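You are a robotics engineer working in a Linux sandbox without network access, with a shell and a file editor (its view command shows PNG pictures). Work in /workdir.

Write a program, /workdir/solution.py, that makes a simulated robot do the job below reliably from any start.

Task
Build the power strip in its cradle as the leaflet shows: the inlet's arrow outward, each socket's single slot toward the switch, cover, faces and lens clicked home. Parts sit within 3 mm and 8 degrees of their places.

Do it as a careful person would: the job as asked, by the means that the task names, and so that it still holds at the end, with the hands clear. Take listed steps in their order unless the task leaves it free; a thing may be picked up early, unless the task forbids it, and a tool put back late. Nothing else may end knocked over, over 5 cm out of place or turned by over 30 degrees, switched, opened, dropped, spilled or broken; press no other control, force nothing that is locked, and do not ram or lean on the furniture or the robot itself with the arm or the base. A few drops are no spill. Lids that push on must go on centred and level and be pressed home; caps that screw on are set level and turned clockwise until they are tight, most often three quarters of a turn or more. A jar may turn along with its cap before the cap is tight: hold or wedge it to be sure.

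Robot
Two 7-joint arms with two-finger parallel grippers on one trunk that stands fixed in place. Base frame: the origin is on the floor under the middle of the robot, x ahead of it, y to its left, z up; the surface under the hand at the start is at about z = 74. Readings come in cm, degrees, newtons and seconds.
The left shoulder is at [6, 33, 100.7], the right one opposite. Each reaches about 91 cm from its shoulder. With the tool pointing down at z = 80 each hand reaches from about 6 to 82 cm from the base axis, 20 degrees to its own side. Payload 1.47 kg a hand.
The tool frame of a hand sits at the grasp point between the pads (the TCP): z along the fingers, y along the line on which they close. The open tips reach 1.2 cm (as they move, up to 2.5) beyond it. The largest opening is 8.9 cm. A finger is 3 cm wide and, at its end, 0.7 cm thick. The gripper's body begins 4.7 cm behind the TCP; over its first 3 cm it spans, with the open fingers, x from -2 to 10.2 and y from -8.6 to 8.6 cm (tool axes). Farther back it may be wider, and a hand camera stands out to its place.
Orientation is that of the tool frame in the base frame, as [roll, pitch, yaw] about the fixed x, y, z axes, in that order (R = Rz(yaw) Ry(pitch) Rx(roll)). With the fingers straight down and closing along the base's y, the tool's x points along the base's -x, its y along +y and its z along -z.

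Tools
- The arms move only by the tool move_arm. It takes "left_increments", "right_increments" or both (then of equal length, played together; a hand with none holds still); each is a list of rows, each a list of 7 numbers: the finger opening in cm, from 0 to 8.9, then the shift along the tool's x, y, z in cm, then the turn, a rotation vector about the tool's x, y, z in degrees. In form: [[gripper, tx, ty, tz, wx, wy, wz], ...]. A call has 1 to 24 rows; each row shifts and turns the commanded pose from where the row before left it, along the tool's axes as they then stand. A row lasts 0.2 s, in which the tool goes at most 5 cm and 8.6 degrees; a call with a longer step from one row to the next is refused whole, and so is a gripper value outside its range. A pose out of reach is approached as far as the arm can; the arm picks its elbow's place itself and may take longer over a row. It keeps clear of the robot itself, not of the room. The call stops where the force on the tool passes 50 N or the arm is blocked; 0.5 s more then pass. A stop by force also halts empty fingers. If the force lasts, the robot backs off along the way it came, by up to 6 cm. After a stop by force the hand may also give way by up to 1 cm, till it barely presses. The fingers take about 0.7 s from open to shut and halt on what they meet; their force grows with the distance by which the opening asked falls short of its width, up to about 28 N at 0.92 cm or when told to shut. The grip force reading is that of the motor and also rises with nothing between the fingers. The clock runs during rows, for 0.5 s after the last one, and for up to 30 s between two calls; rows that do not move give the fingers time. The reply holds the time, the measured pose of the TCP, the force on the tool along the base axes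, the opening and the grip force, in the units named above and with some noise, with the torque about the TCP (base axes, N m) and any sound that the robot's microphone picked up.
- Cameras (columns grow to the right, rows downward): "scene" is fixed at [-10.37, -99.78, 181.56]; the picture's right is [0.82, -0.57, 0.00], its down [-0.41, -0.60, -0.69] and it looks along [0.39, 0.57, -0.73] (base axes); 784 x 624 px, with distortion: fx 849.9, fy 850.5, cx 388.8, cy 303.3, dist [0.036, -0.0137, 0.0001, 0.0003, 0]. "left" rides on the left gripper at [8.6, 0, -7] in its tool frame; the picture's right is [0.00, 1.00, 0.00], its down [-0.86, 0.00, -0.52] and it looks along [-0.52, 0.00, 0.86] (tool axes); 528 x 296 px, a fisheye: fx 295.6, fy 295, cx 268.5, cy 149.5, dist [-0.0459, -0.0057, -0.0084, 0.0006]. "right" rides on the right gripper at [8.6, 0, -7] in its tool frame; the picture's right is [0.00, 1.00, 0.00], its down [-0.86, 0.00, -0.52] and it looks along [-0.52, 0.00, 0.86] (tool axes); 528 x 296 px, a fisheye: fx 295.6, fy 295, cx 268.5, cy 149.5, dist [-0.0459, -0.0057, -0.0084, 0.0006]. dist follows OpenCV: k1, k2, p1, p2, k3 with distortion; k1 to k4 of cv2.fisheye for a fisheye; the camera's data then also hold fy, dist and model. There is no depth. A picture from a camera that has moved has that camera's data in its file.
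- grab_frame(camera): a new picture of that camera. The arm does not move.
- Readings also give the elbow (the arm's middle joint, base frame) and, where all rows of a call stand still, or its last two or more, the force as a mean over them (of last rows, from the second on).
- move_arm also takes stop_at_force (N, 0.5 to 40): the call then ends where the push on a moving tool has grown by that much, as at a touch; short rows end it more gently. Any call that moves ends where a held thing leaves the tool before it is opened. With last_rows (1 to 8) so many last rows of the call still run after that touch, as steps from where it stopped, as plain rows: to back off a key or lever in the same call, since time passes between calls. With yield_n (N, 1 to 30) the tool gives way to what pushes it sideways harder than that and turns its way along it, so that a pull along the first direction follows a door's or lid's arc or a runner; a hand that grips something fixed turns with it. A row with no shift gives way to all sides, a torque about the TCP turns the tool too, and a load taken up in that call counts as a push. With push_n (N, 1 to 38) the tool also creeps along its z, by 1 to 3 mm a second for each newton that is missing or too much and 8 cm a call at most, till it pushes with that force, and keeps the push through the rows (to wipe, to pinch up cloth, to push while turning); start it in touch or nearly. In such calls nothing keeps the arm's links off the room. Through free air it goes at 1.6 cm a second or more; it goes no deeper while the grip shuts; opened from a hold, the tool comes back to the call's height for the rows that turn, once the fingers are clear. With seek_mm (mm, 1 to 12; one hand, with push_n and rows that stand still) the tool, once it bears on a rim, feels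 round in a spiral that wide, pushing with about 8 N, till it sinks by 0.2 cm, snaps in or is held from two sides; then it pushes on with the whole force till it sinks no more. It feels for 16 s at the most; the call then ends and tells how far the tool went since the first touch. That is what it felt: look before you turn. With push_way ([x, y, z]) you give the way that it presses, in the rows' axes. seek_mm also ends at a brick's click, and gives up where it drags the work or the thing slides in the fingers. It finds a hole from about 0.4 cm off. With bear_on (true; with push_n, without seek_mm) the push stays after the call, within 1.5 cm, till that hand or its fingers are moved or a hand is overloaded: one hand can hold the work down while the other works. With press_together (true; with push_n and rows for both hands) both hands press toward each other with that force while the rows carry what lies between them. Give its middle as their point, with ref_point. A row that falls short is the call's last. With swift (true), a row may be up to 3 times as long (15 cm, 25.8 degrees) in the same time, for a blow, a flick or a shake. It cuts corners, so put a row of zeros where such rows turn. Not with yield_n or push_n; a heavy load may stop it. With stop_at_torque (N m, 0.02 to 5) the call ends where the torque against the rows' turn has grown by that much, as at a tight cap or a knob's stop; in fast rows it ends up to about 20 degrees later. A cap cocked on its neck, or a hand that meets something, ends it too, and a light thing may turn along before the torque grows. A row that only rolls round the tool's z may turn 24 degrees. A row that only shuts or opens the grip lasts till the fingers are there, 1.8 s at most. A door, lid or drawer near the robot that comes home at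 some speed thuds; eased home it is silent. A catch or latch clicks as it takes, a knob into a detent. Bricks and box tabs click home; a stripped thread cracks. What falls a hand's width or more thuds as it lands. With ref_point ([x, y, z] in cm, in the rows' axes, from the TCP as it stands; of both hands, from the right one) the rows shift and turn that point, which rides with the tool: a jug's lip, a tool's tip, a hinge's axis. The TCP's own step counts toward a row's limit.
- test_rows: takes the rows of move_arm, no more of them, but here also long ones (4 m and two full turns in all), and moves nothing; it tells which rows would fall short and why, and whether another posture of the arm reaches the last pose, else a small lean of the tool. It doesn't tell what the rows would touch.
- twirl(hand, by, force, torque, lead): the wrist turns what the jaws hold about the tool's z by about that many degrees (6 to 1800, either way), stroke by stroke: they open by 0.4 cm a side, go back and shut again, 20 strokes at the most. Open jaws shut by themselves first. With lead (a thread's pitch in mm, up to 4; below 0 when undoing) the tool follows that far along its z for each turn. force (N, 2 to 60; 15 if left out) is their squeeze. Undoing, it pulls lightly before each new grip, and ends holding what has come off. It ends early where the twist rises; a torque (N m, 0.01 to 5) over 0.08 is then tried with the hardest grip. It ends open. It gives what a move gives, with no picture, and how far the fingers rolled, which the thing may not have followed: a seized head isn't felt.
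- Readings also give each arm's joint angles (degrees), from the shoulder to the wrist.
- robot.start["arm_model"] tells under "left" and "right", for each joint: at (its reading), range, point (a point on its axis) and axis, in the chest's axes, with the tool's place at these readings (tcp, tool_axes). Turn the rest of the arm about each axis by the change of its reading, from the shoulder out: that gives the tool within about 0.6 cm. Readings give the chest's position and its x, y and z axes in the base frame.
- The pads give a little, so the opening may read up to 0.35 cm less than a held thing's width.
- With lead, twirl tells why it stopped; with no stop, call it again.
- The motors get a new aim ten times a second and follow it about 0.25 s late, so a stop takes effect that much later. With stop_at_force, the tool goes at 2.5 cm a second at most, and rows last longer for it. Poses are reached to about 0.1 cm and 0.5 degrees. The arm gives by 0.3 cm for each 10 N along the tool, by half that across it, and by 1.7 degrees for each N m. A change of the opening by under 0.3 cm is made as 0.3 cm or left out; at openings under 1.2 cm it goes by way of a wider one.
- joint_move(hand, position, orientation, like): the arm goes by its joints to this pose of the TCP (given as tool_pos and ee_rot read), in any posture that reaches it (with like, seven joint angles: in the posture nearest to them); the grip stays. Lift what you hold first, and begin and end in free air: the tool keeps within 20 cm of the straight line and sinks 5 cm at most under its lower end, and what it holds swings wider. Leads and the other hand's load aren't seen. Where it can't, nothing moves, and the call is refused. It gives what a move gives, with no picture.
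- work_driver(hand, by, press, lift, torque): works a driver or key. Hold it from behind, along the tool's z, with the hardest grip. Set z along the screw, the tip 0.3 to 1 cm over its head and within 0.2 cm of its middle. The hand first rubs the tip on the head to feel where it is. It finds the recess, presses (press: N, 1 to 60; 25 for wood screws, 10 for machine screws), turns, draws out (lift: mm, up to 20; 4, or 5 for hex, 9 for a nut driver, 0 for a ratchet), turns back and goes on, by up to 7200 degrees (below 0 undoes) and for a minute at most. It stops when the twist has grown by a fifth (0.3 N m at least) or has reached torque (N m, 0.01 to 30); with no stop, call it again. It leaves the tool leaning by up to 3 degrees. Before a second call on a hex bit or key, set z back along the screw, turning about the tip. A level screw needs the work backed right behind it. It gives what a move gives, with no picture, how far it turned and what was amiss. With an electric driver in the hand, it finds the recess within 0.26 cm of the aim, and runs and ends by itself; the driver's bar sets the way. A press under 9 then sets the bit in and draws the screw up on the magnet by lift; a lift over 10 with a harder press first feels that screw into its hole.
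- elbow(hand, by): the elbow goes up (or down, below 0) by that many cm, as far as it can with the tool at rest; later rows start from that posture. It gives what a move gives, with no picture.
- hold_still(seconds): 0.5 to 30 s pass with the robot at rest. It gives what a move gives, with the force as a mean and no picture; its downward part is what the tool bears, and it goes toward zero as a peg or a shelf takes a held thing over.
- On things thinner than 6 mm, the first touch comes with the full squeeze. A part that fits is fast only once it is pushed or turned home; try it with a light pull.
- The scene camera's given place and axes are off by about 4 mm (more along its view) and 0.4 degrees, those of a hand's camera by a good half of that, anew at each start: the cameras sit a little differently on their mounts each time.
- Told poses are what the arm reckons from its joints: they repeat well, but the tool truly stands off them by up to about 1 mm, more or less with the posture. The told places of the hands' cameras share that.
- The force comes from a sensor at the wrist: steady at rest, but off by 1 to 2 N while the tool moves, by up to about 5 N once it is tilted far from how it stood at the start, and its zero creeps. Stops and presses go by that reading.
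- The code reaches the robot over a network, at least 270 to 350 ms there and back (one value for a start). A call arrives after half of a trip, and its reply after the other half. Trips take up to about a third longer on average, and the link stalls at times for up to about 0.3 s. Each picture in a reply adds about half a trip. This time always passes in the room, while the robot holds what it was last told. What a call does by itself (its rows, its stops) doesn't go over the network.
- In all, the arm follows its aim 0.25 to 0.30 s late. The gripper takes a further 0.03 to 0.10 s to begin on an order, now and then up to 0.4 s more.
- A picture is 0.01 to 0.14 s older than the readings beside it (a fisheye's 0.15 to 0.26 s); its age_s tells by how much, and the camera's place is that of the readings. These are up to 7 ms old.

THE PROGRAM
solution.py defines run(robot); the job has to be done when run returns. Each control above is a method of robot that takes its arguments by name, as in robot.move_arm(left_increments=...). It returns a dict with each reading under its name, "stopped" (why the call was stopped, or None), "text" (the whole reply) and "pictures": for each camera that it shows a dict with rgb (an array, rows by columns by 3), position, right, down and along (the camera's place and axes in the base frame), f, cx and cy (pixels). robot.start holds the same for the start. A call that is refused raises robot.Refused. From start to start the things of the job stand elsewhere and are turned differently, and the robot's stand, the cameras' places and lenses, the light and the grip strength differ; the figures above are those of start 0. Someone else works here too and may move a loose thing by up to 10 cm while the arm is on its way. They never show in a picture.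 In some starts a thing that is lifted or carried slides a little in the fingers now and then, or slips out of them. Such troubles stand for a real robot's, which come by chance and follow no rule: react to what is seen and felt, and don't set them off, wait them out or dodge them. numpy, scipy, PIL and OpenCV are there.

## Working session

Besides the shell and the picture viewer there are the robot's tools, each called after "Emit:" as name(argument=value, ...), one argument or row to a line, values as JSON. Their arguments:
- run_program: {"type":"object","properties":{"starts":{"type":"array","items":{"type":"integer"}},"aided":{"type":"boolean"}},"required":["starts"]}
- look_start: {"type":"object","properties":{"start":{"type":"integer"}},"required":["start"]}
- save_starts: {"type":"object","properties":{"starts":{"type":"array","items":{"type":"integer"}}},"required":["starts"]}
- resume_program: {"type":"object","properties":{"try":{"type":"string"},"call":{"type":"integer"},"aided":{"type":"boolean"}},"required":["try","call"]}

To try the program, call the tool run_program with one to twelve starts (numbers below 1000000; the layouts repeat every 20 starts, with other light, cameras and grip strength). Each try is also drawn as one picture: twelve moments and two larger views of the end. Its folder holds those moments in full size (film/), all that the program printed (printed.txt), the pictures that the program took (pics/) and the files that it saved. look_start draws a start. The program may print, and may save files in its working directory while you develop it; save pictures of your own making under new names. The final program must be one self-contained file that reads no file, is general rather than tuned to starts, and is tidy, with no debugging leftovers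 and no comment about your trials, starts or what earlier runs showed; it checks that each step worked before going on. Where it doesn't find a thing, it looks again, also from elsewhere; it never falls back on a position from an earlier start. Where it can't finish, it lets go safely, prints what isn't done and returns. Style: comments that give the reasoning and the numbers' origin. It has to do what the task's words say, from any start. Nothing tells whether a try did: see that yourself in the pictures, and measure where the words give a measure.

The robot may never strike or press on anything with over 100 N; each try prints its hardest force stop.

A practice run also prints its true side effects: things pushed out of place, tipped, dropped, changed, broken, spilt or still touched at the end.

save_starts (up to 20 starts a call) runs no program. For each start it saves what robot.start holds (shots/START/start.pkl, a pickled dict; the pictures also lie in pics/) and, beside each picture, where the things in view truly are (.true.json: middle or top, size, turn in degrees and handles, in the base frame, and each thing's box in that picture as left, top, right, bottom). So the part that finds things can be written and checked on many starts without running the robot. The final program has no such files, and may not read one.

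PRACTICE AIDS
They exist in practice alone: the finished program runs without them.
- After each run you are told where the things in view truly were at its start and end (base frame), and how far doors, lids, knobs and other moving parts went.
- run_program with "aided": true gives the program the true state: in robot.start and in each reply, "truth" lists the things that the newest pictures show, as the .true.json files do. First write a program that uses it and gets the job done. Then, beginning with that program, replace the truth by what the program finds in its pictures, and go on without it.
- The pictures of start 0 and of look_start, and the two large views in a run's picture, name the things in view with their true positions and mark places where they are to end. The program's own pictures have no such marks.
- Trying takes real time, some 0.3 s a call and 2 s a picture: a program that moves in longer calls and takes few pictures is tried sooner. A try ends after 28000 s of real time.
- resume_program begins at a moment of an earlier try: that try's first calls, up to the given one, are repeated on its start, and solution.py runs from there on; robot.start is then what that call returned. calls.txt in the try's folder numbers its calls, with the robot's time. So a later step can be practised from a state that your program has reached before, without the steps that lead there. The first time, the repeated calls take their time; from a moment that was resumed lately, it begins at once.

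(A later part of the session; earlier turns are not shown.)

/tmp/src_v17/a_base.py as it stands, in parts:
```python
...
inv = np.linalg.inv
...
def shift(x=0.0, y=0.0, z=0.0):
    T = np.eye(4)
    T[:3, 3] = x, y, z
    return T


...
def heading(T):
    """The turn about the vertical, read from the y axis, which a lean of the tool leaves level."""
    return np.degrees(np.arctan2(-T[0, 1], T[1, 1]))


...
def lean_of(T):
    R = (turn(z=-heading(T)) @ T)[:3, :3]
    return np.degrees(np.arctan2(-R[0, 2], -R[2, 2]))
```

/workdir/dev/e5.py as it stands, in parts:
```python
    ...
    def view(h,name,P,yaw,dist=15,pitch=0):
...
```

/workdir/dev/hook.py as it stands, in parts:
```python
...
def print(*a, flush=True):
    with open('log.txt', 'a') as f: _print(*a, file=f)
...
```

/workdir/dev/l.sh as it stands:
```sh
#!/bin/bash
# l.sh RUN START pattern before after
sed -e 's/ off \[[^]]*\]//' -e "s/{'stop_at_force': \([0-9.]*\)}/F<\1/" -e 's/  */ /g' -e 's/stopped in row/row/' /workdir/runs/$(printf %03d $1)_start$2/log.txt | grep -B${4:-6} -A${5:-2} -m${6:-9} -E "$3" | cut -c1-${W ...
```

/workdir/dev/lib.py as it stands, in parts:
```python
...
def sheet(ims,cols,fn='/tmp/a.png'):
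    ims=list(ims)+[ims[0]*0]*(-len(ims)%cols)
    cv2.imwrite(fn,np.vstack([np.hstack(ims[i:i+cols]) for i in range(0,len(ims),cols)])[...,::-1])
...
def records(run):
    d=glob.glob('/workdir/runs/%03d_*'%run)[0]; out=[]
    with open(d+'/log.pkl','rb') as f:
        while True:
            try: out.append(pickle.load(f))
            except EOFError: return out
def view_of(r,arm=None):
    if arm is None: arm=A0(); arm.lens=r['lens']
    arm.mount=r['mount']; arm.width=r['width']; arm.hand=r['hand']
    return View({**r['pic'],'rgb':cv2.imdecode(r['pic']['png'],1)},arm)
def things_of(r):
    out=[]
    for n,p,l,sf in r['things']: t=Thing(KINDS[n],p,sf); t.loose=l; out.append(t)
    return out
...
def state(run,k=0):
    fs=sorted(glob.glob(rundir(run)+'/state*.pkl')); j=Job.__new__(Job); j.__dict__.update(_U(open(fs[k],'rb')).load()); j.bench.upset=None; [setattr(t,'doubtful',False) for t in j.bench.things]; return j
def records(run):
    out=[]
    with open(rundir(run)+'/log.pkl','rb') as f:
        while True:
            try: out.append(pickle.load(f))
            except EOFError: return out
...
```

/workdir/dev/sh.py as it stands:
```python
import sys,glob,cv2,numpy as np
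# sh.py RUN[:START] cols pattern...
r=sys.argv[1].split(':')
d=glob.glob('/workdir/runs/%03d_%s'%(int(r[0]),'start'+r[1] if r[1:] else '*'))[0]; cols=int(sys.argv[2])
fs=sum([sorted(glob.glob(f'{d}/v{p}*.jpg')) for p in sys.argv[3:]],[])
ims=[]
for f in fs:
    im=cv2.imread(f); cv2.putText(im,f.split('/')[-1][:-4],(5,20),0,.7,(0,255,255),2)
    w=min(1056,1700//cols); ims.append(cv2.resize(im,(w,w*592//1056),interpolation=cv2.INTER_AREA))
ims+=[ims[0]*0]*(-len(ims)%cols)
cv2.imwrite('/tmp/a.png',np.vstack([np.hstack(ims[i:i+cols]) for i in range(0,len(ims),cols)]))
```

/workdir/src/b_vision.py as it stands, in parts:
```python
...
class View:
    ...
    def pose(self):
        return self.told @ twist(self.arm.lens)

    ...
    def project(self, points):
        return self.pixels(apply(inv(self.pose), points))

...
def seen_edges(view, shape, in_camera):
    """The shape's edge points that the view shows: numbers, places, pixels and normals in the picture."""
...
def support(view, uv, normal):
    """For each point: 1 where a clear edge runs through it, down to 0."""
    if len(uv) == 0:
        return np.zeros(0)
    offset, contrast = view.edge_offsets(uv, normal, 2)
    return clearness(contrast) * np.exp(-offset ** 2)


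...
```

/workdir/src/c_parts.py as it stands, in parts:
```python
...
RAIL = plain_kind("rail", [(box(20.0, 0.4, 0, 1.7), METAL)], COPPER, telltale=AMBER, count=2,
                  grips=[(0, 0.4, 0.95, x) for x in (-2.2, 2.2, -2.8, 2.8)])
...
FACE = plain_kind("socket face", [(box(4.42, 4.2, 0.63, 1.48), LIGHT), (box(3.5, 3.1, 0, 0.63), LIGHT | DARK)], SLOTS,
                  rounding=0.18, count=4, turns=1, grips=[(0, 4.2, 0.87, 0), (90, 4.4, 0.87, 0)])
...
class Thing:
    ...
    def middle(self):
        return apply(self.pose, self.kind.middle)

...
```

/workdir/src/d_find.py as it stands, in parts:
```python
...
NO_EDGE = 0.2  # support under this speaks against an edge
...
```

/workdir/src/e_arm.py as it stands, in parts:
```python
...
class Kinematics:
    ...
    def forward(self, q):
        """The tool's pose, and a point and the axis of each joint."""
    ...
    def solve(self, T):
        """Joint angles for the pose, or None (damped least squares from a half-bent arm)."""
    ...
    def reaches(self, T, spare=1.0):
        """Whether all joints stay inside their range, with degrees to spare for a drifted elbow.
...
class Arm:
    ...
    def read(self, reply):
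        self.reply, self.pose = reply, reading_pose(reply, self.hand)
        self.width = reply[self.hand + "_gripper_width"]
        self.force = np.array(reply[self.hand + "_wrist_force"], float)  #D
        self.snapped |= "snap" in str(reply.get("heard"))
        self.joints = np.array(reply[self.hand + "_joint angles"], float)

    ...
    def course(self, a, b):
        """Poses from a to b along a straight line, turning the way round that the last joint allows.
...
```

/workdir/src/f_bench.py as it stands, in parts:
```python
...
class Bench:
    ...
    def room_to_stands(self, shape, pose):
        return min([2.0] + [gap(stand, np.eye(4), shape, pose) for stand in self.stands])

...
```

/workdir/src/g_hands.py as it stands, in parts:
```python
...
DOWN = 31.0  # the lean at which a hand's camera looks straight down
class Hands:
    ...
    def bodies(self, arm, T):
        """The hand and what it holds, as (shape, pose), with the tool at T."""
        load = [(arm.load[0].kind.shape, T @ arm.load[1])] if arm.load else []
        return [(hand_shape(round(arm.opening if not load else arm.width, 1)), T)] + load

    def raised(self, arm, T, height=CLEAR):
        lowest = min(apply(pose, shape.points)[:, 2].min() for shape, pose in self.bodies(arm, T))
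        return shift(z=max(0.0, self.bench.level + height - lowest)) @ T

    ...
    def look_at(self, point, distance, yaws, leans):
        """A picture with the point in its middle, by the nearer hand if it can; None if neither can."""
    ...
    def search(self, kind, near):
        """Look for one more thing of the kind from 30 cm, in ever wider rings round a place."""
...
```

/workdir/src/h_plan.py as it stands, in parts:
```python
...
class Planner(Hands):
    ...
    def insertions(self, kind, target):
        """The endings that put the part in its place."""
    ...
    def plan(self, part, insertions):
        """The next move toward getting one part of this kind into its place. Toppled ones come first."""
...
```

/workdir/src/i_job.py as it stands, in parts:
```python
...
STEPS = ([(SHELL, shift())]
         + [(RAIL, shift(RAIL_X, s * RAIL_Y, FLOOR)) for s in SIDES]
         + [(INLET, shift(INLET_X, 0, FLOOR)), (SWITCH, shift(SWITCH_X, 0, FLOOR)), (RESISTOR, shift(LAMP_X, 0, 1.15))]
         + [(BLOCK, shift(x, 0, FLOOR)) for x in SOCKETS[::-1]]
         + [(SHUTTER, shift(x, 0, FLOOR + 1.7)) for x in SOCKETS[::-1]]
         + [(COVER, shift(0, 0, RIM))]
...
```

View /tmp/a.png

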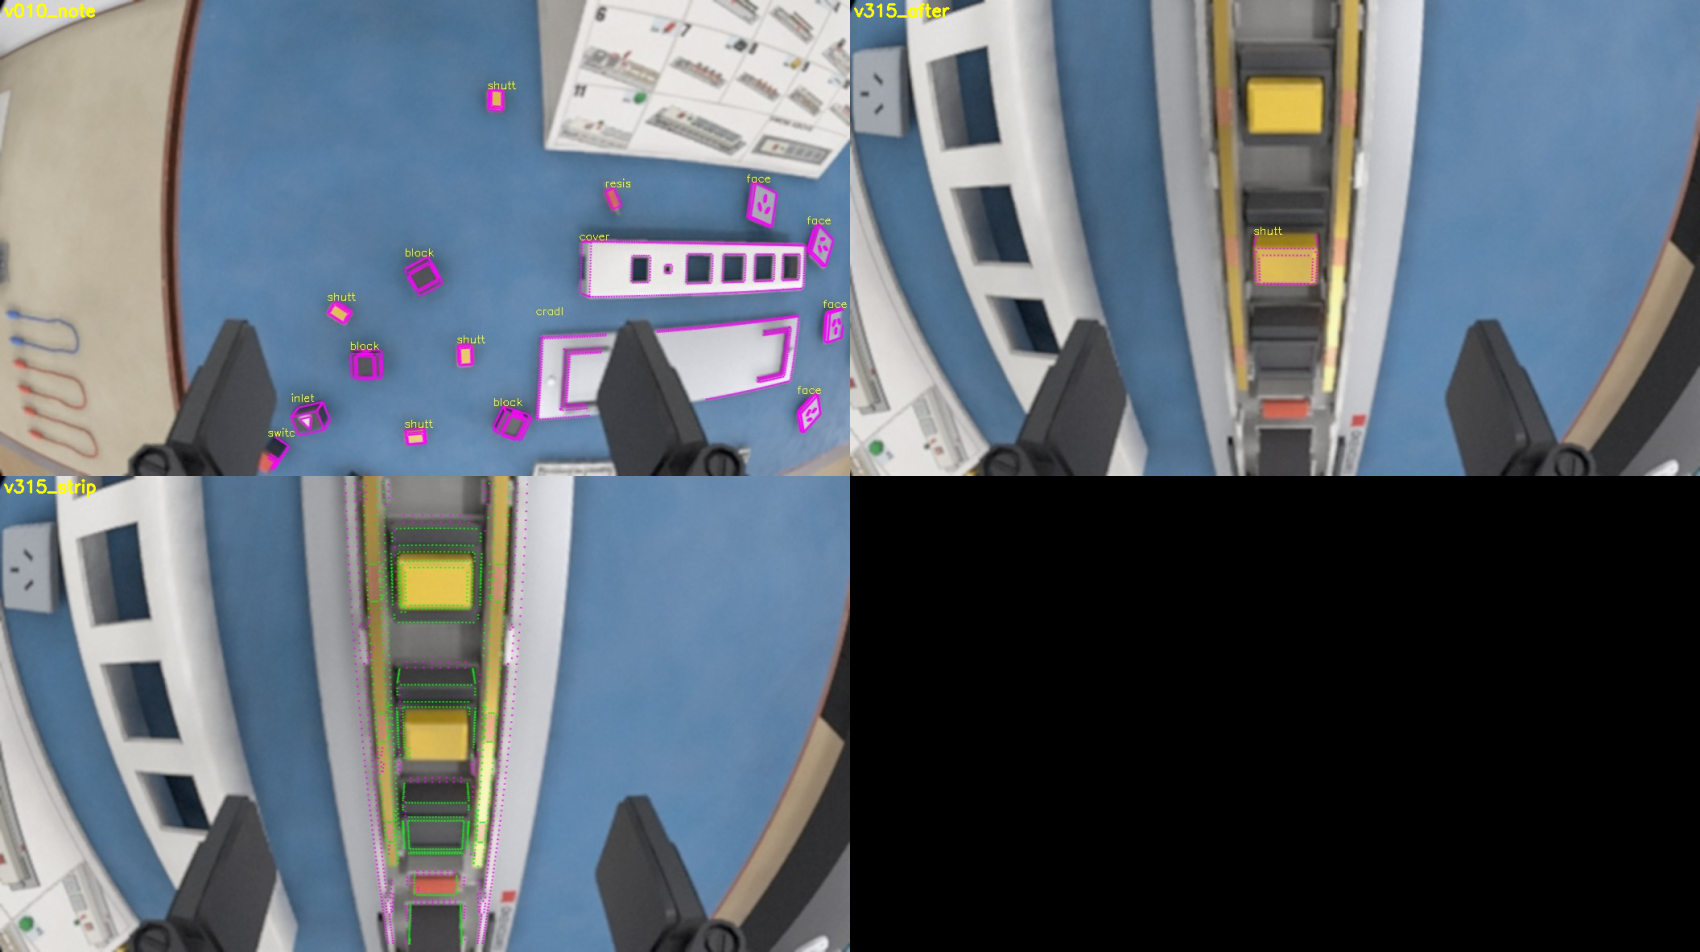

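```bash
cd /workdir && W=150 dev/l.sh 19 14 'slipped out of the fingers$' 4 0 3 | grep -v Trying; W=150 dev/l.sh 19 15 'TROUBLE' 4 0 1; grep -A30 "TROUBLE" runs/019_start14/log.txt runs/019_start15/log.txt -h | grep "TROUBLE\|PLAN\|IDENT\|close" | cut -c1-150;  W=150 dev/l.sh 19 13 'TROUBLE' 5 0 1; python3 dev/sh.py 19:13 3 205_close 207_ 
```

```text
 .162 r 1 [40.64 27.58 76.84] F [-0.2 0. 0.1] w 1.01 J [10. 56. -7.] 
[162] held 1.01 [-0. 0. 0.05 -0.1 0. 0.08]
 .163 r 3 [40.6 27.6 83.86] F [0. 0. 0.2] w 1.01 J [10. 53. -7.] 
 .164 r 12 [43.8 12.81 83.79] F [-0.1 -0.3 0. ] w 0.0 J [ 5. 96. 15.] row 5 (right hand): the held thing left the tool; the commanded pose is now the 
[164] TROUBLE the resistor slipped out of the fingers
--
[314] bottom [-0.01 -0.05 -0. ] -0.02 0.54
 .315 r 1 [ 58.47 -17.04 77.43] F [-0.2 -0.1 -0.5] w 5.6 J [ 1. 110. 109.] 
[315] held 5.6 [ 0.06 0.03 0.01 0.2 0. -0.08]
 .316 r 3 [ 58.51 -16.95 84.36] F [-0.1 -0.2 -0.6] w 4.37 J [ 1. 108. 109.] row 3 (right hand): the held thing left the tool; the commanded pose is no
[316] TROUBLE the cover slipped out of the fingers
 .414 r 2 [ 41.44 -52.37 77.34] F [ 0.2 -0.2 0.1] w 6.0 J [ -3. 143. -112.] 
 .415 r 1 [ 41.43 -52.39 77.36] F [ 0.2 -0.4 0.3] w 4.2 J [ -3. 143. -112.] 
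[415] held 4.2 [-0.07 -0.02 0.02 0.1 0.3 0.03]
 .416 r 3 [ 41.41 -52.4 84.45] F [ 0.2 -0.6 -0.4] w 3.0 J [ -3. 141. -112.] row 3 (right hand): the held thing left the tool; the commanded pose is no
[416] TROUBLE the socket face slipped out of the fingers
[164] TROUBLE the resistor slipped out of the fingers
[167] PLAN resistor insert right [42.29 18.72 74.5 ] yaw -128.55 lean -0.0 1.0 2.8 [46.78 -1.66 75.9 ]
[169] close resistor [42.36 18.79 74.5 ] 140.86 0.87
[181] PLAN contact block insert right [52.63 15.69 75.02] yaw 177.01 lean -0.0 3.0 4.8 [ 46.8  -21.46  75.05]
[184] close contact block [52.59 15.69 75.02] 87.47 0.53
[316] TROUBLE the cover slipped out of the fingers
[319] PLAN cover insert right [ 59.44 -16.71  75.55] yaw 87.48 lean -0.0 5.6 7.4 [46.79 -8.46 75.85]
[321] close cover [ 59.45 -16.73  75.55] 87.55 0.91
[335] PLAN socket face insert right [ 33.63 -33.5   74.74] yaw 122.86 lean -0.0 4.2 6.0 [46.78 -5.86 78.25]
[337] close socket face [ 33.62 -33.5   74.74] 123.27 0.94
[416] TROUBLE the socket face slipped out of the fingers
[431] IDENTIFY 4 ['socket face -97: 782', 'socket face 83: 558', 'toppled socket face 4 173: 361']
[431] PLAN socket face insert right [ 41.4  -52.44  74.79] yaw -96.59 lean -0.0 4.2 6.0 [ 41.88 -11.23  78.3 ]
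[435] close socket face [ 41.39 -52.43  74.79] -96.71 0.94
 .203 r 1 [ 46.72 -21.12 83.31] F [0.1 0.2 0.5] w 4.84 J [ 9. 137. 16.] 
 .204 r 13 [34.22 23.6 83.58] F [-0.1 0.5 0.4] w 4.84 J [19. 83. 78.] 
[205] close contact block [34.24 23.63 75.06] 83.09 0.55
 .206 r 14 F<6.0 [34.29 23.66 77.41] F [0.1 0.3 0.5] w 4.84 J [17. 85. 79.] 
[207] bottom [ 0.03 0.02 -0. ] -0.05 0.0
[207] TROUBLE the contact block is not between the fingers
```

View /tmp/a.png

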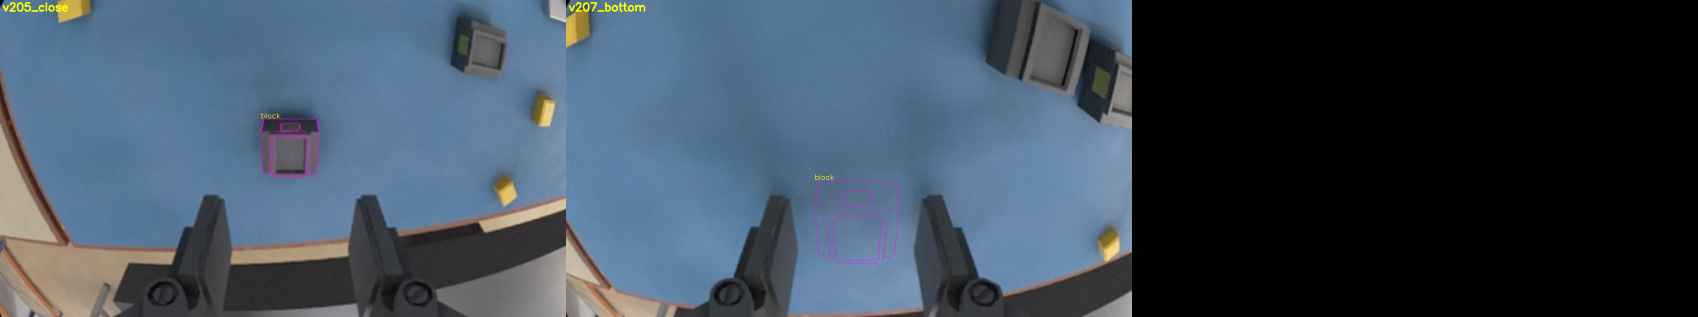

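```bash
cd /workdir && export OMP_NUM_THREADS=1; cat > dev/q2.py <<'E'
exec(open('/workdir/dev/lib.py').read())
def why(j,arm,a,b):
    print('from',a[:3,3],round(heading(a)),round(lean_of(a)),'to',b[:3,3],round(heading(b)),round(lean_of(b)))
    for T in arm.course(a,b)[::2]:
        q=arm.kinematics.solve(T); r=min(j.bench.room_to_stands(*body) for body in j.bodies(arm,T))
        print('  ',T[:3,3].round(),arm.kinematics.reaches(T,.3),round(float(r),1),None if q is None else q.round(), None if q is None else arm.kinematics.forward(q)[1][5].round())
j=state((19,8),2); R=records((19,8)); arm=j.arms[0]; arm.opening=8.9
v=view_of([r for r in R if r['call']==122][0]); arm.aim=v.tool
def lf(arm,T): why(j,arm,arm.aim,T)
j.look_from=lf; j.look_at(np.array([32.9+8,-46.6,74]),38,(180, 150, 210, 120, 240, 60, 300), (DOWN, 0, 55))
print(arm.kinematics.limits.T)
j=state((19,9),-1); arm=j.arms[0]; j.bench.things=[t for t in j.bench.things if t.middle[1]<5 or not t.loose]
p=j.plan(FACE,j.insertions(FACE,j.strip@STEPS[j.done][1])); arm.load=p.thing,inv(p.grasp); arm.width=4.2
why(j,arm,j.raised(arm,p.thing.pose@p.grasp),j.raised(arm,p.goal@p.grasp))
E
python3 dev/q2.py
```

```text
from [ 23.14 -49.71 101.59] -120 31 to [ 37.75 -44.82 101.53] 150 31
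   [ 24. -49. 102.] True 2.0 [ -68.  -37.    0.  143.   26.   92. -127.] [ 14. -53. 125.]
   [ 26. -49. 102.] False 2.0 [ -66.  -42.    0.  147.   29.   87. -115.] [ 14. -51. 124.]
   [ 28. -48. 102.] False 2.0 [ -62.  -47.    0.  151.   31.   81. -102.] [ 14. -48. 124.]
   [ 30. -48. 102.] False 2.0 [-56. -52.   0. 155.  32.  73. -87.] [ 15. -46. 122.]
   [ 31. -47. 102.] False 2.0 [-47. -57.   0. 159.  30.  63. -69.] [ 15. -43. 121.]
   [ 33. -46. 102.] False 2.0 [-37. -59.   0. 162.  23.  54. -47.] [ 16. -41. 120.]
   [ 35. -46. 102.] False 2.0 [-28. -59.   0. 164.  12.  46. -22.] [ 17. -39. 119.]
   [ 37. -45. 102.] True 2.0 [-21. -55.   0. 163.  -3.  41.   5.] [ 19. -38. 119.]
[[-175. -116. -175.   -3. -175.  -95. -175.]
 [ 175.  118.  175.  181.  175.  178.  175.]]
from [ 71.16 -38.39  84.33] -149 0 to [ 46.79 -31.38  84.33] -90 0
   [ 68. -38.  84.] True 0.4 [ -4.  37.   0.  86.   0.  57. -43.] [ 60. -37. 109.]
   [ 62. -36.  84.] True 2.0 [ -3.  25.   0. 105.   0.  50. -55.] [ 54. -35. 109.]
   [ 56. -34.  84.] True 2.0 [ -1.  15.   0. 120.   0.  45. -68.] [ 48. -34. 109.]
   [ 50. -32.  84.] True 2.0 [  1.   5.   0. 134.   0.  42. -81.] [ 42. -32. 109.]
```

```bash
cd /workdir && export OMP_NUM_THREADS=1; cat > dev/q3.py <<'E'
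exec(open('/workdir/dev/lib.py').read())
def scan(thing,view):
    shape=thing.kind.shape
    def merit(x):
        index,_,uv,normal=seen_edges(view,shape,inv(view.pose)@thing.pose@shift(x))
        a=np.abs(shape.tangents[index,0])<.5
        return (support(view,uv[a],normal[a])-NO_EDGE).sum()
    xs=np.arange(-65,66)*.04; m=np.array([merit(x) for x in xs]); i=m.argmax()
    return '%5.2f %4.1f/%4.1f'%(xs[i],m[i],m[abs(xs-xs[i])>.3].max())
for s in range(7,16):
    out=[]
    for r in records((19,s)):
        if r['tag'] in('close','bottom','after') and r['things'][0][0]=='rail': out.append(r['tag'][0]+scan(things_of(r)[0],view_of(r)))
        if r['tag']=='load' and r['load'][0]=='rail':
            v=view_of(r); out.append('l'+scan(Thing(RAIL,v.tool@r['load'][1]),v))
    print(s,' | '.join(out))
E
python3 dev/q3.py
```

```text
7 c 0.00  6.9/ 1.3 | b 0.00  8.3/ 3.1 | l 0.04  3.6/ 1.2 | a 0.00  9.3/ 2.3 | c 0.00  9.2/ 3.3 | b 0.00  7.0/ 2.7 | l 0.00  2.6/ 1.6 | a 0.00  8.1/ 2.4
8 c 0.00  8.2/ 2.1 | b 0.00  8.3/ 3.3 | l-0.04  5.1/ 1.0 | a 0.00  6.1/ 1.2 | c 0.00  7.9/ 1.4 | b 0.00  6.9/ 2.4 | c-1.84  0.2/-1.0 | b 0.00  1.3/ 0.9 | l 2.60  1.5/ 1.0 | a-1.56  1.7/ 1.5
9 c 0.00 14.6/ 5.6 | b 0.00  7.5/ 4.9 | l 0.00  5.3/ 2.1 | a 0.00 10.1/ 3.5 | c 0.00 14.5/ 5.8 | b 0.00  6.0/ 1.9 | l 0.00  4.5/ 2.3 | a 0.00 10.1/ 1.9
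10 c 0.00 25.4/17.1 | b 0.00 18.6/17.1 | l 0.04  3.2/ 1.4 | a 0.00 10.4/ 3.1 | c 0.00 10.3/ 3.6 | b 0.00 19.5/18.1 | l-0.20  2.0/ 1.5 | a 0.00  9.8/ 2.7
11 c 0.00  9.0/ 2.7 | b 0.00  7.2/ 3.1 | l 0.00  4.4/ 1.8 | a 0.00 29.0/20.3 | c 0.00 10.5/ 3.5 | b 0.00  5.8/ 1.9 | l-0.04  4.1/ 1.1 | a 0.00 11.1/ 3.8
12 c 0.00 12.1/ 3.4 | b 0.00 13.8/ 5.7 | l 0.04  3.5/ 1.8 | a 0.00 11.3/ 3.1 | c 0.00 10.9/ 4.2 | b 0.00 12.1/ 4.7 | l 0.00  4.5/ 1.5 | a 0.00 11.0/ 3.0
13 c 0.00 14.1/ 4.2 | b 0.00  7.1/ 2.4 | l 0.04  2.3/ 1.3 | a 0.00 12.4/ 3.1 | c 0.00 13.7/ 3.9 | b 0.00  6.6/ 3.6 | l 0.04  4.3/ 3.3 | a 0.00 10.7/ 1.7
14 c 0.00  6.5/ 0.9 | b 0.00  8.4/ 2.9 | l-0.04  4.8/ 1.5 | a 0.00  8.4/ 1.7 | c 0.00  5.4/ 0.4 | b 0.00  7.7/ 2.3 | l-0.04  3.5/ 1.0 | a 0.00  8.8/ 1.2
15 c 0.00 25.1/17.5 | b 0.00 19.2/15.3 | l 1.20  6.8/ 6.5 | a 0.00 27.3/19.7 | c 0.00 24.2/16.5 | b-0.08 20.0/17.7 | l 0.00  6.8/ 6.3 | a 0.00 20.7/16.0
```

```bash
cd /workdir && for s in 10 11 13 15 9; do grep -h "touch contact\|pressed contact\|touch switch\|pressed switch\|touch socket\|pressed socket\|touch lens\|press_top\|STATE" runs/019_start$s/log.txt | sed 's/ \[[^]]*\] \[[^]]*\]$//; s/  */ /g; s/contact block//; s/socket face/F/; s/STATE step \([0-9]*\).*/#\1/; s/^\[[0-9]*\] //' | tr '\n' ' ' | sed 's/touch/t/g; s/pressed/p/g; s/#[0-9]* \(#[0-9]* \)*#/#/g'; echo; done
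```

```text
#3 press_top -0.04 False #4 t switch [0.03 0.04 0.69] p switch [-0.01 -0.01 0.66] t switch [0.03 0.01 0.68] p switch [ 0. -0.06 -0.01] #6 t  [-0.06 0.02 0.32] p  [ 0.01 -0.08 0.05] #7 t  [-0.03 -0.01 0.05] p  [ 0.03 -0.05 0.05] #8 t  [ 0.01 -0.06 0.39] p  [ 0.07 -0.02 0.45] t  [-0.05 0.04 0.32] p  [ 0.02 -0.08 0.05] #9 t  [ 0.01 -0.01 0.4 ] p  [-0.07 -0.07 0.26] t  [-0.03 0.02 0.36] p  [-0.02 -0.05 0.33] t  [ 0.09 -0.1 0.91] p  [ 0.1 -0.06 0.93] t  [0.09 0.01 0.07] p  [ 0.01 -0.04 0.04] #15 t F [ 0.05 -0.05 0.57] p F [ 0.01 -0.02 0.2 ] press_top 0.01 True #16 t F [0.04 0.01 0.63] p F [-0.03 0.11 -0.09] press_top 0.03 True #17 t F [ 0.07 -0.04 0.64] p F [-0.04 0. 0.01] #18 t F [ 0.03 -0.04 0.16] p F [-0.06 0.01 0.03] #19 t lens [-0.02 0.09 0.14] 
#3 press_top 0.05 False #4 t switch [ 0.05 -0.02 0.68] p switch [0. 0.02 0.66] t switch [-0.07 0.03 0.62] p switch [ 0.11 -0.1 0.03] #6 t  [-0.01 -0.04 0.31] p  [-0.01 -0.01 0.05] #7 t  [ 0. -0.03 0.09] p  [ 0.02 -0.01 0.09] #8 t  [ 0.09 -0.07 0.93] p  [ 0.17 -0.05 0.91] t  [-0.01 0. 0.37] p  [0.05 0. 0.36] t  [ 0.05 -0.01 0.96] p  [ 0.06 -0.05 0.92] t  [0.01 0.03 0.28] p  [ 0.06 -0.01 0.02] #9 t  [ 0.07 -0.03 0.88] p  [0.15 0. 0.85] t  [0.11 0.05 0.88] p  [0.14 0.1 0.87] t  [ 0.07 -0.02 0.86] p  [ 0.17 -0.01 0.88] t  [0.04 0.01 0.36] p  [ 0.1 -0.05 0.37] t  [ 0.09 -0.02 0.89] p  [ 0.18 -0.07 0.86] t  [-0.03 -0.02 0.09] p  [ 0.03 -0.04 0.06] #13 
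#3 press_top -0.02 False #4 t switch [ 0.01 -0.04 0.54] p switch [ 0.04 -0.04 0.06] #6 t  [-0.06 -0.05 0.07] p  [0.04 0.01 0.07] #7 t  [-0.01 0.02 0.4 ] p  [-0.02 0.02 0.36] t  [-0.07 -0.03 0.31] p  [0.03 0.04 0.02] #8 t  [ 0.04 -0.06 0.38] p  [ 0. -0.01 0.34] t  [ 0.01 -0.05 0.4 ] p  [ 0.07 -0.05 0.41] t  [-0.1 -0.09 0.41] p  [-0.07 0.02 0.29] t  [ 0.01 -0.07 -0.01] p  [ 0. -0.01 -0.08] #9 t  [ 0.01 -0. 0.31] p  [0.03 0.02 0.28] t  [ 0.01 -0.02 0.41] p  [-0.05 0.02 0.36] t  [0.06 0.04 0.51] p  [0.04 0.06 0.43] t  [-0.03 0.06 0.19] p  [ 0.05 -0.01 -0.09] #15 t F [-0.01 0.01 0.19] p F [0.02 0.04 0.07] #16 t F [ 0.06 -0.02 0.17] p F [-0.02 -0.03 0.04] #17 t F [-0.06 0. 0.19] p F [ 0.03 -0.04 0.01] #18 t F [ 0.05 -0.02 0.6 ] p F [0.01 0.02 0.09] #19 t lens [0.06 0.02 0.62] press_top 0.22 True 
#4 t switch [ 0.02 -0.04 0.48] p switch [ 0.06 -0.07 0.08] #6 t  [-0.01 -0. 0.38] p  [-0.01 -0.02 0.28] t  [ 0. -0.04 0.37] p  [-0.03 0. 0.29] t  [0.09 0.02 0.89] p  [ 0.14 -0.08 0.86] t  [ 0.03 -0.05 0.43] p  [ 0.07 0.03 -0. ] #7 t  [ 0.03 -0.05 0.43] p  [-0.01 0.02 0.4 ] t  [0.02 0.04 0.41] p  [-0.04 0. 0.31] t  [0.08 0.03 0.58] p  [ 0.1 -0.07 0.56] t  [ 0.01 -0.05 0.45] p  [0.08 0.06 0.37] t  [0.04 0.03 0.47] p  [0. 0. 0.46] t  [-0.01 -0.06 0.37] p  [-0.02 -0.05 0.27] t  [0.02 0.01 0.57] p  [ 0. -0.02 0.57] t  [0.15 0.03 0.54] p  [ 0.15 -0.01 0.05] #8 t  [0.03 0.02 0.43] p  [0.01 0.01 0.41] t  [0.02 0.03 0.39] p  [0. 0.03 0.29] t  [-0.03 0.01 0.48] p  [-0.05 -0.01 0.43] t  [0.08 0.01 0.91] p  [0.04 0.04 0.03] #9 t  [0. 0. 0.38] p  [ 0.06 -0.03 0.1 ] #15 t F [-0. 0.04 0.58] p F [ 0. 0. -0.03] #16 t F [-0.02 0.03 0.21] p F [0.05 0.03 0.18] press_top 0.15 False #17 t F [-0.03 0.02 0.18] p F [0.01 0.03 0.03] #18 t F [0.02 0.04 0.22] p F [-0.04 -0.05 0.07] #19 t lens [0. 0. 0.55] 
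#4 t switch [ 0.03 -0.03 0.66] p switch [-0.05 0. 0.49] t switch [-0.04 -0.06 0.61] p switch [0. 0.08 0.03] #6 t  [ 0.05 -0.01 0.35] p  [0.02 0.03 0.06] #7 t  [0.02 0.07 0.39] p  [ 0. -0.03 0.31] t  [-0.03 0.04 0.34] p  [0.01 0. 0.29] t  [ 0.08 -0.04 0.8 ] p  [0.08 0.01 0.78] t  [ 0.04 0.02 -0.02] p  [ 0.05 0.01 -0.03] #8 t  [-0.02 0.05 0.31] p  [ 0.03 -0.01 0.04] #9 t  [-0.02 -0.02 0.35] p  [ 0.04 0.01 -0.12] #15 t F [ 0.06 -0.01 0.18] p F [-0.07 -0.01 0.02] #16 t F [-0. -0.01 0.24] p F [-0.01 -0.01 0.05] #17 t F [-0.03 -0.01 0.63] p F [ 0.06 -0.01 0.58] t F [-0.03 0.02 0.15] p F [ 0.01 -0.02 0.04] #18 
```

```bash
cd /workdir && cat > dev/t7.py <<'E'
import glob,re,sys,collections,numpy as np
np.set_printoptions(precision=2,suppress=True,linewidth=200)
def vec(s): return [np.array(list(map(float,m.split()))) for m in re.findall(r'\[([-0-9. e]+)\]',s)[1:]]
rows=[]
for d in sorted(glob.glob('/workdir/runs/*')):
    if int(d.split('/')[-1][:3])<int(sys.argv[1]): continue
    cur=None
    for l in open(d+'/log.txt'):
        m=re.search(r'PLAN (.*) insert (left|right) .* yaw (\S+) lean (\S+) (\S+)',l)
        if m: cur=dict(run=d[-11:],kind=m[1],hand=m[2],lean=float(m[4]),w=float(m[5]),tries=[]); rows.append(cur)
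        if not cur: continue
        if '] held ' in l: cur['held']=vec(l)[0]
        if '] load ' in l: cur['tries'].append(dict(load=vec(l)[0]))
        if '] touch ' in l: cur['tries'][-1]['t']=vec(l)[0]
        if '] pressed ' in l: cur['tries'][-1]['p']=vec(l)[0]
rows=[r for r in rows if r['tries']]
if __name__=='__main__':
  g=collections.defaultdict(list)
  for r in rows: g[r['kind'],r['w'],r['hand'],r['lean']].append(r)
  for k in sorted(g):
    R=g[k]; L=np.array([r['tries'][0]['load'] for r in R]); H=np.array([r['held'] for r in R])
    if len(R)>2 or any(len(r['tries'])>1 for r in R): print(k,len(R),''.join(str(len(r['tries'])) for r in R),'load',L.mean(0)[[0,1,2,6]],L.std(0)[[0,6]],'held',H.mean(0)[:3])
E
python3 dev/t7.py 15
```

```text
Traceback (most recent call last):
  File "/workdir/dev/t7.py", line 8, in <module>
    for l in open(d+'/log.txt'):
             ~~~~^^^^^^^^^^^^^^
FileNotFoundError: [Errno 2] No such file or directory: '/workdir/runs/015_start0/log.txt'
```

```bash
cd /workdir && python3 dev/t7.py 16
```

```text
Traceback (most recent call last):
  File "/workdir/dev/t7.py", line 8, in <module>
    for l in open(d+'/log.txt'):
             ~~~~^^^^^^^^^^^^^^
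FileNotFoundError: [Errno 2] No such file or directory: '/workdir/runs/016_start1/log.txt'
```

```bash
cd /workdir && python3 dev/t7.py 17
```

```text
('contact block', 3.0, 'left', -0.0) 27 111124114611111148411111144 load [-0.    0.01 -0.   -0.01] [0.04 0.06] held [-0.02  0.01 -0.  ]
('contact block', 3.0, 'right', -0.0) 10 1244111411 load [-0.   -0.01 -0.   -0.06] [0.05 0.06] held [-0.04  0.03 -0.01]
('cover', 5.6, 'left', -0.0) 5 11111 load [-0.02  0.01  0.01  0.01] [0.03 0.  ] held [ 0.03 -0.    0.03]
('cover', 5.6, 'right', -0.0) 3 111 load [ 0.02 -0.01  0.   -0.01] [0.01 0.  ] held [ 0.   -0.03  0.01]
('inlet', 2.2, 'left', -0.0) 3 111 load [-0.01  0.01  0.    0.14] [0.01 0.01] held [-0.01  0.    0.06]
('inlet', 2.2, 'right', -0.0) 7 1111111 load [-0.01 -0.01  0.    0.11] [0.06 0.01] held [-0.03  0.    0.01]
('lens', 1.5, 'right', -0.0) 7 1111121 load [-0.02 -0.   -0.    0.01] [0.02 0.02] held [-0.03  0.01  0.02]
('rail', 0.4, 'right', -0.0) 21 111111111111111111111 load [-0. -0.  0.  0.] [0.02 0.  ] held [-0.01  0.01  0.02]
('resistor', 1.0, 'left', -0.0) 7 1111111 load [-0.    0.    0.    0.04] [0.02 0.02] held [ 0.01 -0.01  0.02]
('resistor', 1.0, 'right', -0.0) 3 111 load [ 0.01 -0.    0.    0.05] [0.02 0.02] held [ 0.04 -0.02  0.05]
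('shell', 5.6, 'right', -0.0) 12 422111113111 load [ 0. -0. -0.  0.] [0.02 0.01] held [0.02 0.02 0.03]
('shutter', 2.0, 'left', -0.0) 27 111111111111111111111111111 load [-0.    0.01  0.    0.01] [0.03 0.05] held [-0.01  0.01 -0.02]
('shutter', 2.0, 'right', -0.0) 4 1111 load [-0.    0.01  0.    0.03] [0.02 0.05] held [ 0.01 -0.   -0.03]
('socket face', 4.2, 'left', -0.0) 6 112111 load [-0.02  0.02 -0.   -0.03] [0.03 0.05] held [0.02 0.06 0.05]
('socket face', 4.2, 'right', -0.0) 24 111111111111111111111112 load [ 0.01  0.    0.   -0.07] [0.04 0.05] held [-0.03 -0.01  0.02]
('switch', 2.6, 'left', -0.0) 5 22111 load [-0.01  0.    0.    0.09] [0.02 0.07] held [-0.05 -0.02  0.02]
('switch', 2.6, 'right', -0.0) 4 2112 load [ 0.   -0.01  0.    0.08] [0.02 0.02] held [0.02 0.03 0.04]
```

```bash
cd /workdir && export OMP_NUM_THREADS=1; cat > dev/q4.py <<'E'
exec(open('/workdir/dev/lib.py').read())
ims=[]
for s in (7,9,10,12,13,15):
    R=records((19,s))
    for tag in ('bottom','after'):
        r=[r for r in R if r['tag']==tag and r['things'][0][0]=='contact block'][1]
        v=view_of(r); t=things_of(r)[0]; c=v.project(t.middle[None])[0].round().astype(int); h=62 if tag=='bottom' else 48
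        k=3.3*62/h; im=cv2.resize((255*(v.rgb/255.)**.55).astype(np.uint8),None,fx=k,fy=k,interpolation=cv2.INTER_CUBIC)
        uv=seen_edges(v,t.kind.shape,inv(v.pose)@t.pose)[2]
        for u in uv: cv2.circle(im,tuple(int(round(a*16)) for a in (u+.5)*k-.5),10,(255,0,255),-1,cv2.LINE_AA,4)
        ims.append(cv2.getRectSubPix(im,(400,400),tuple(map(float,c*k))))
sheet(ims,4)
E
python3 dev/q4.py
```

```text
(no output)
```

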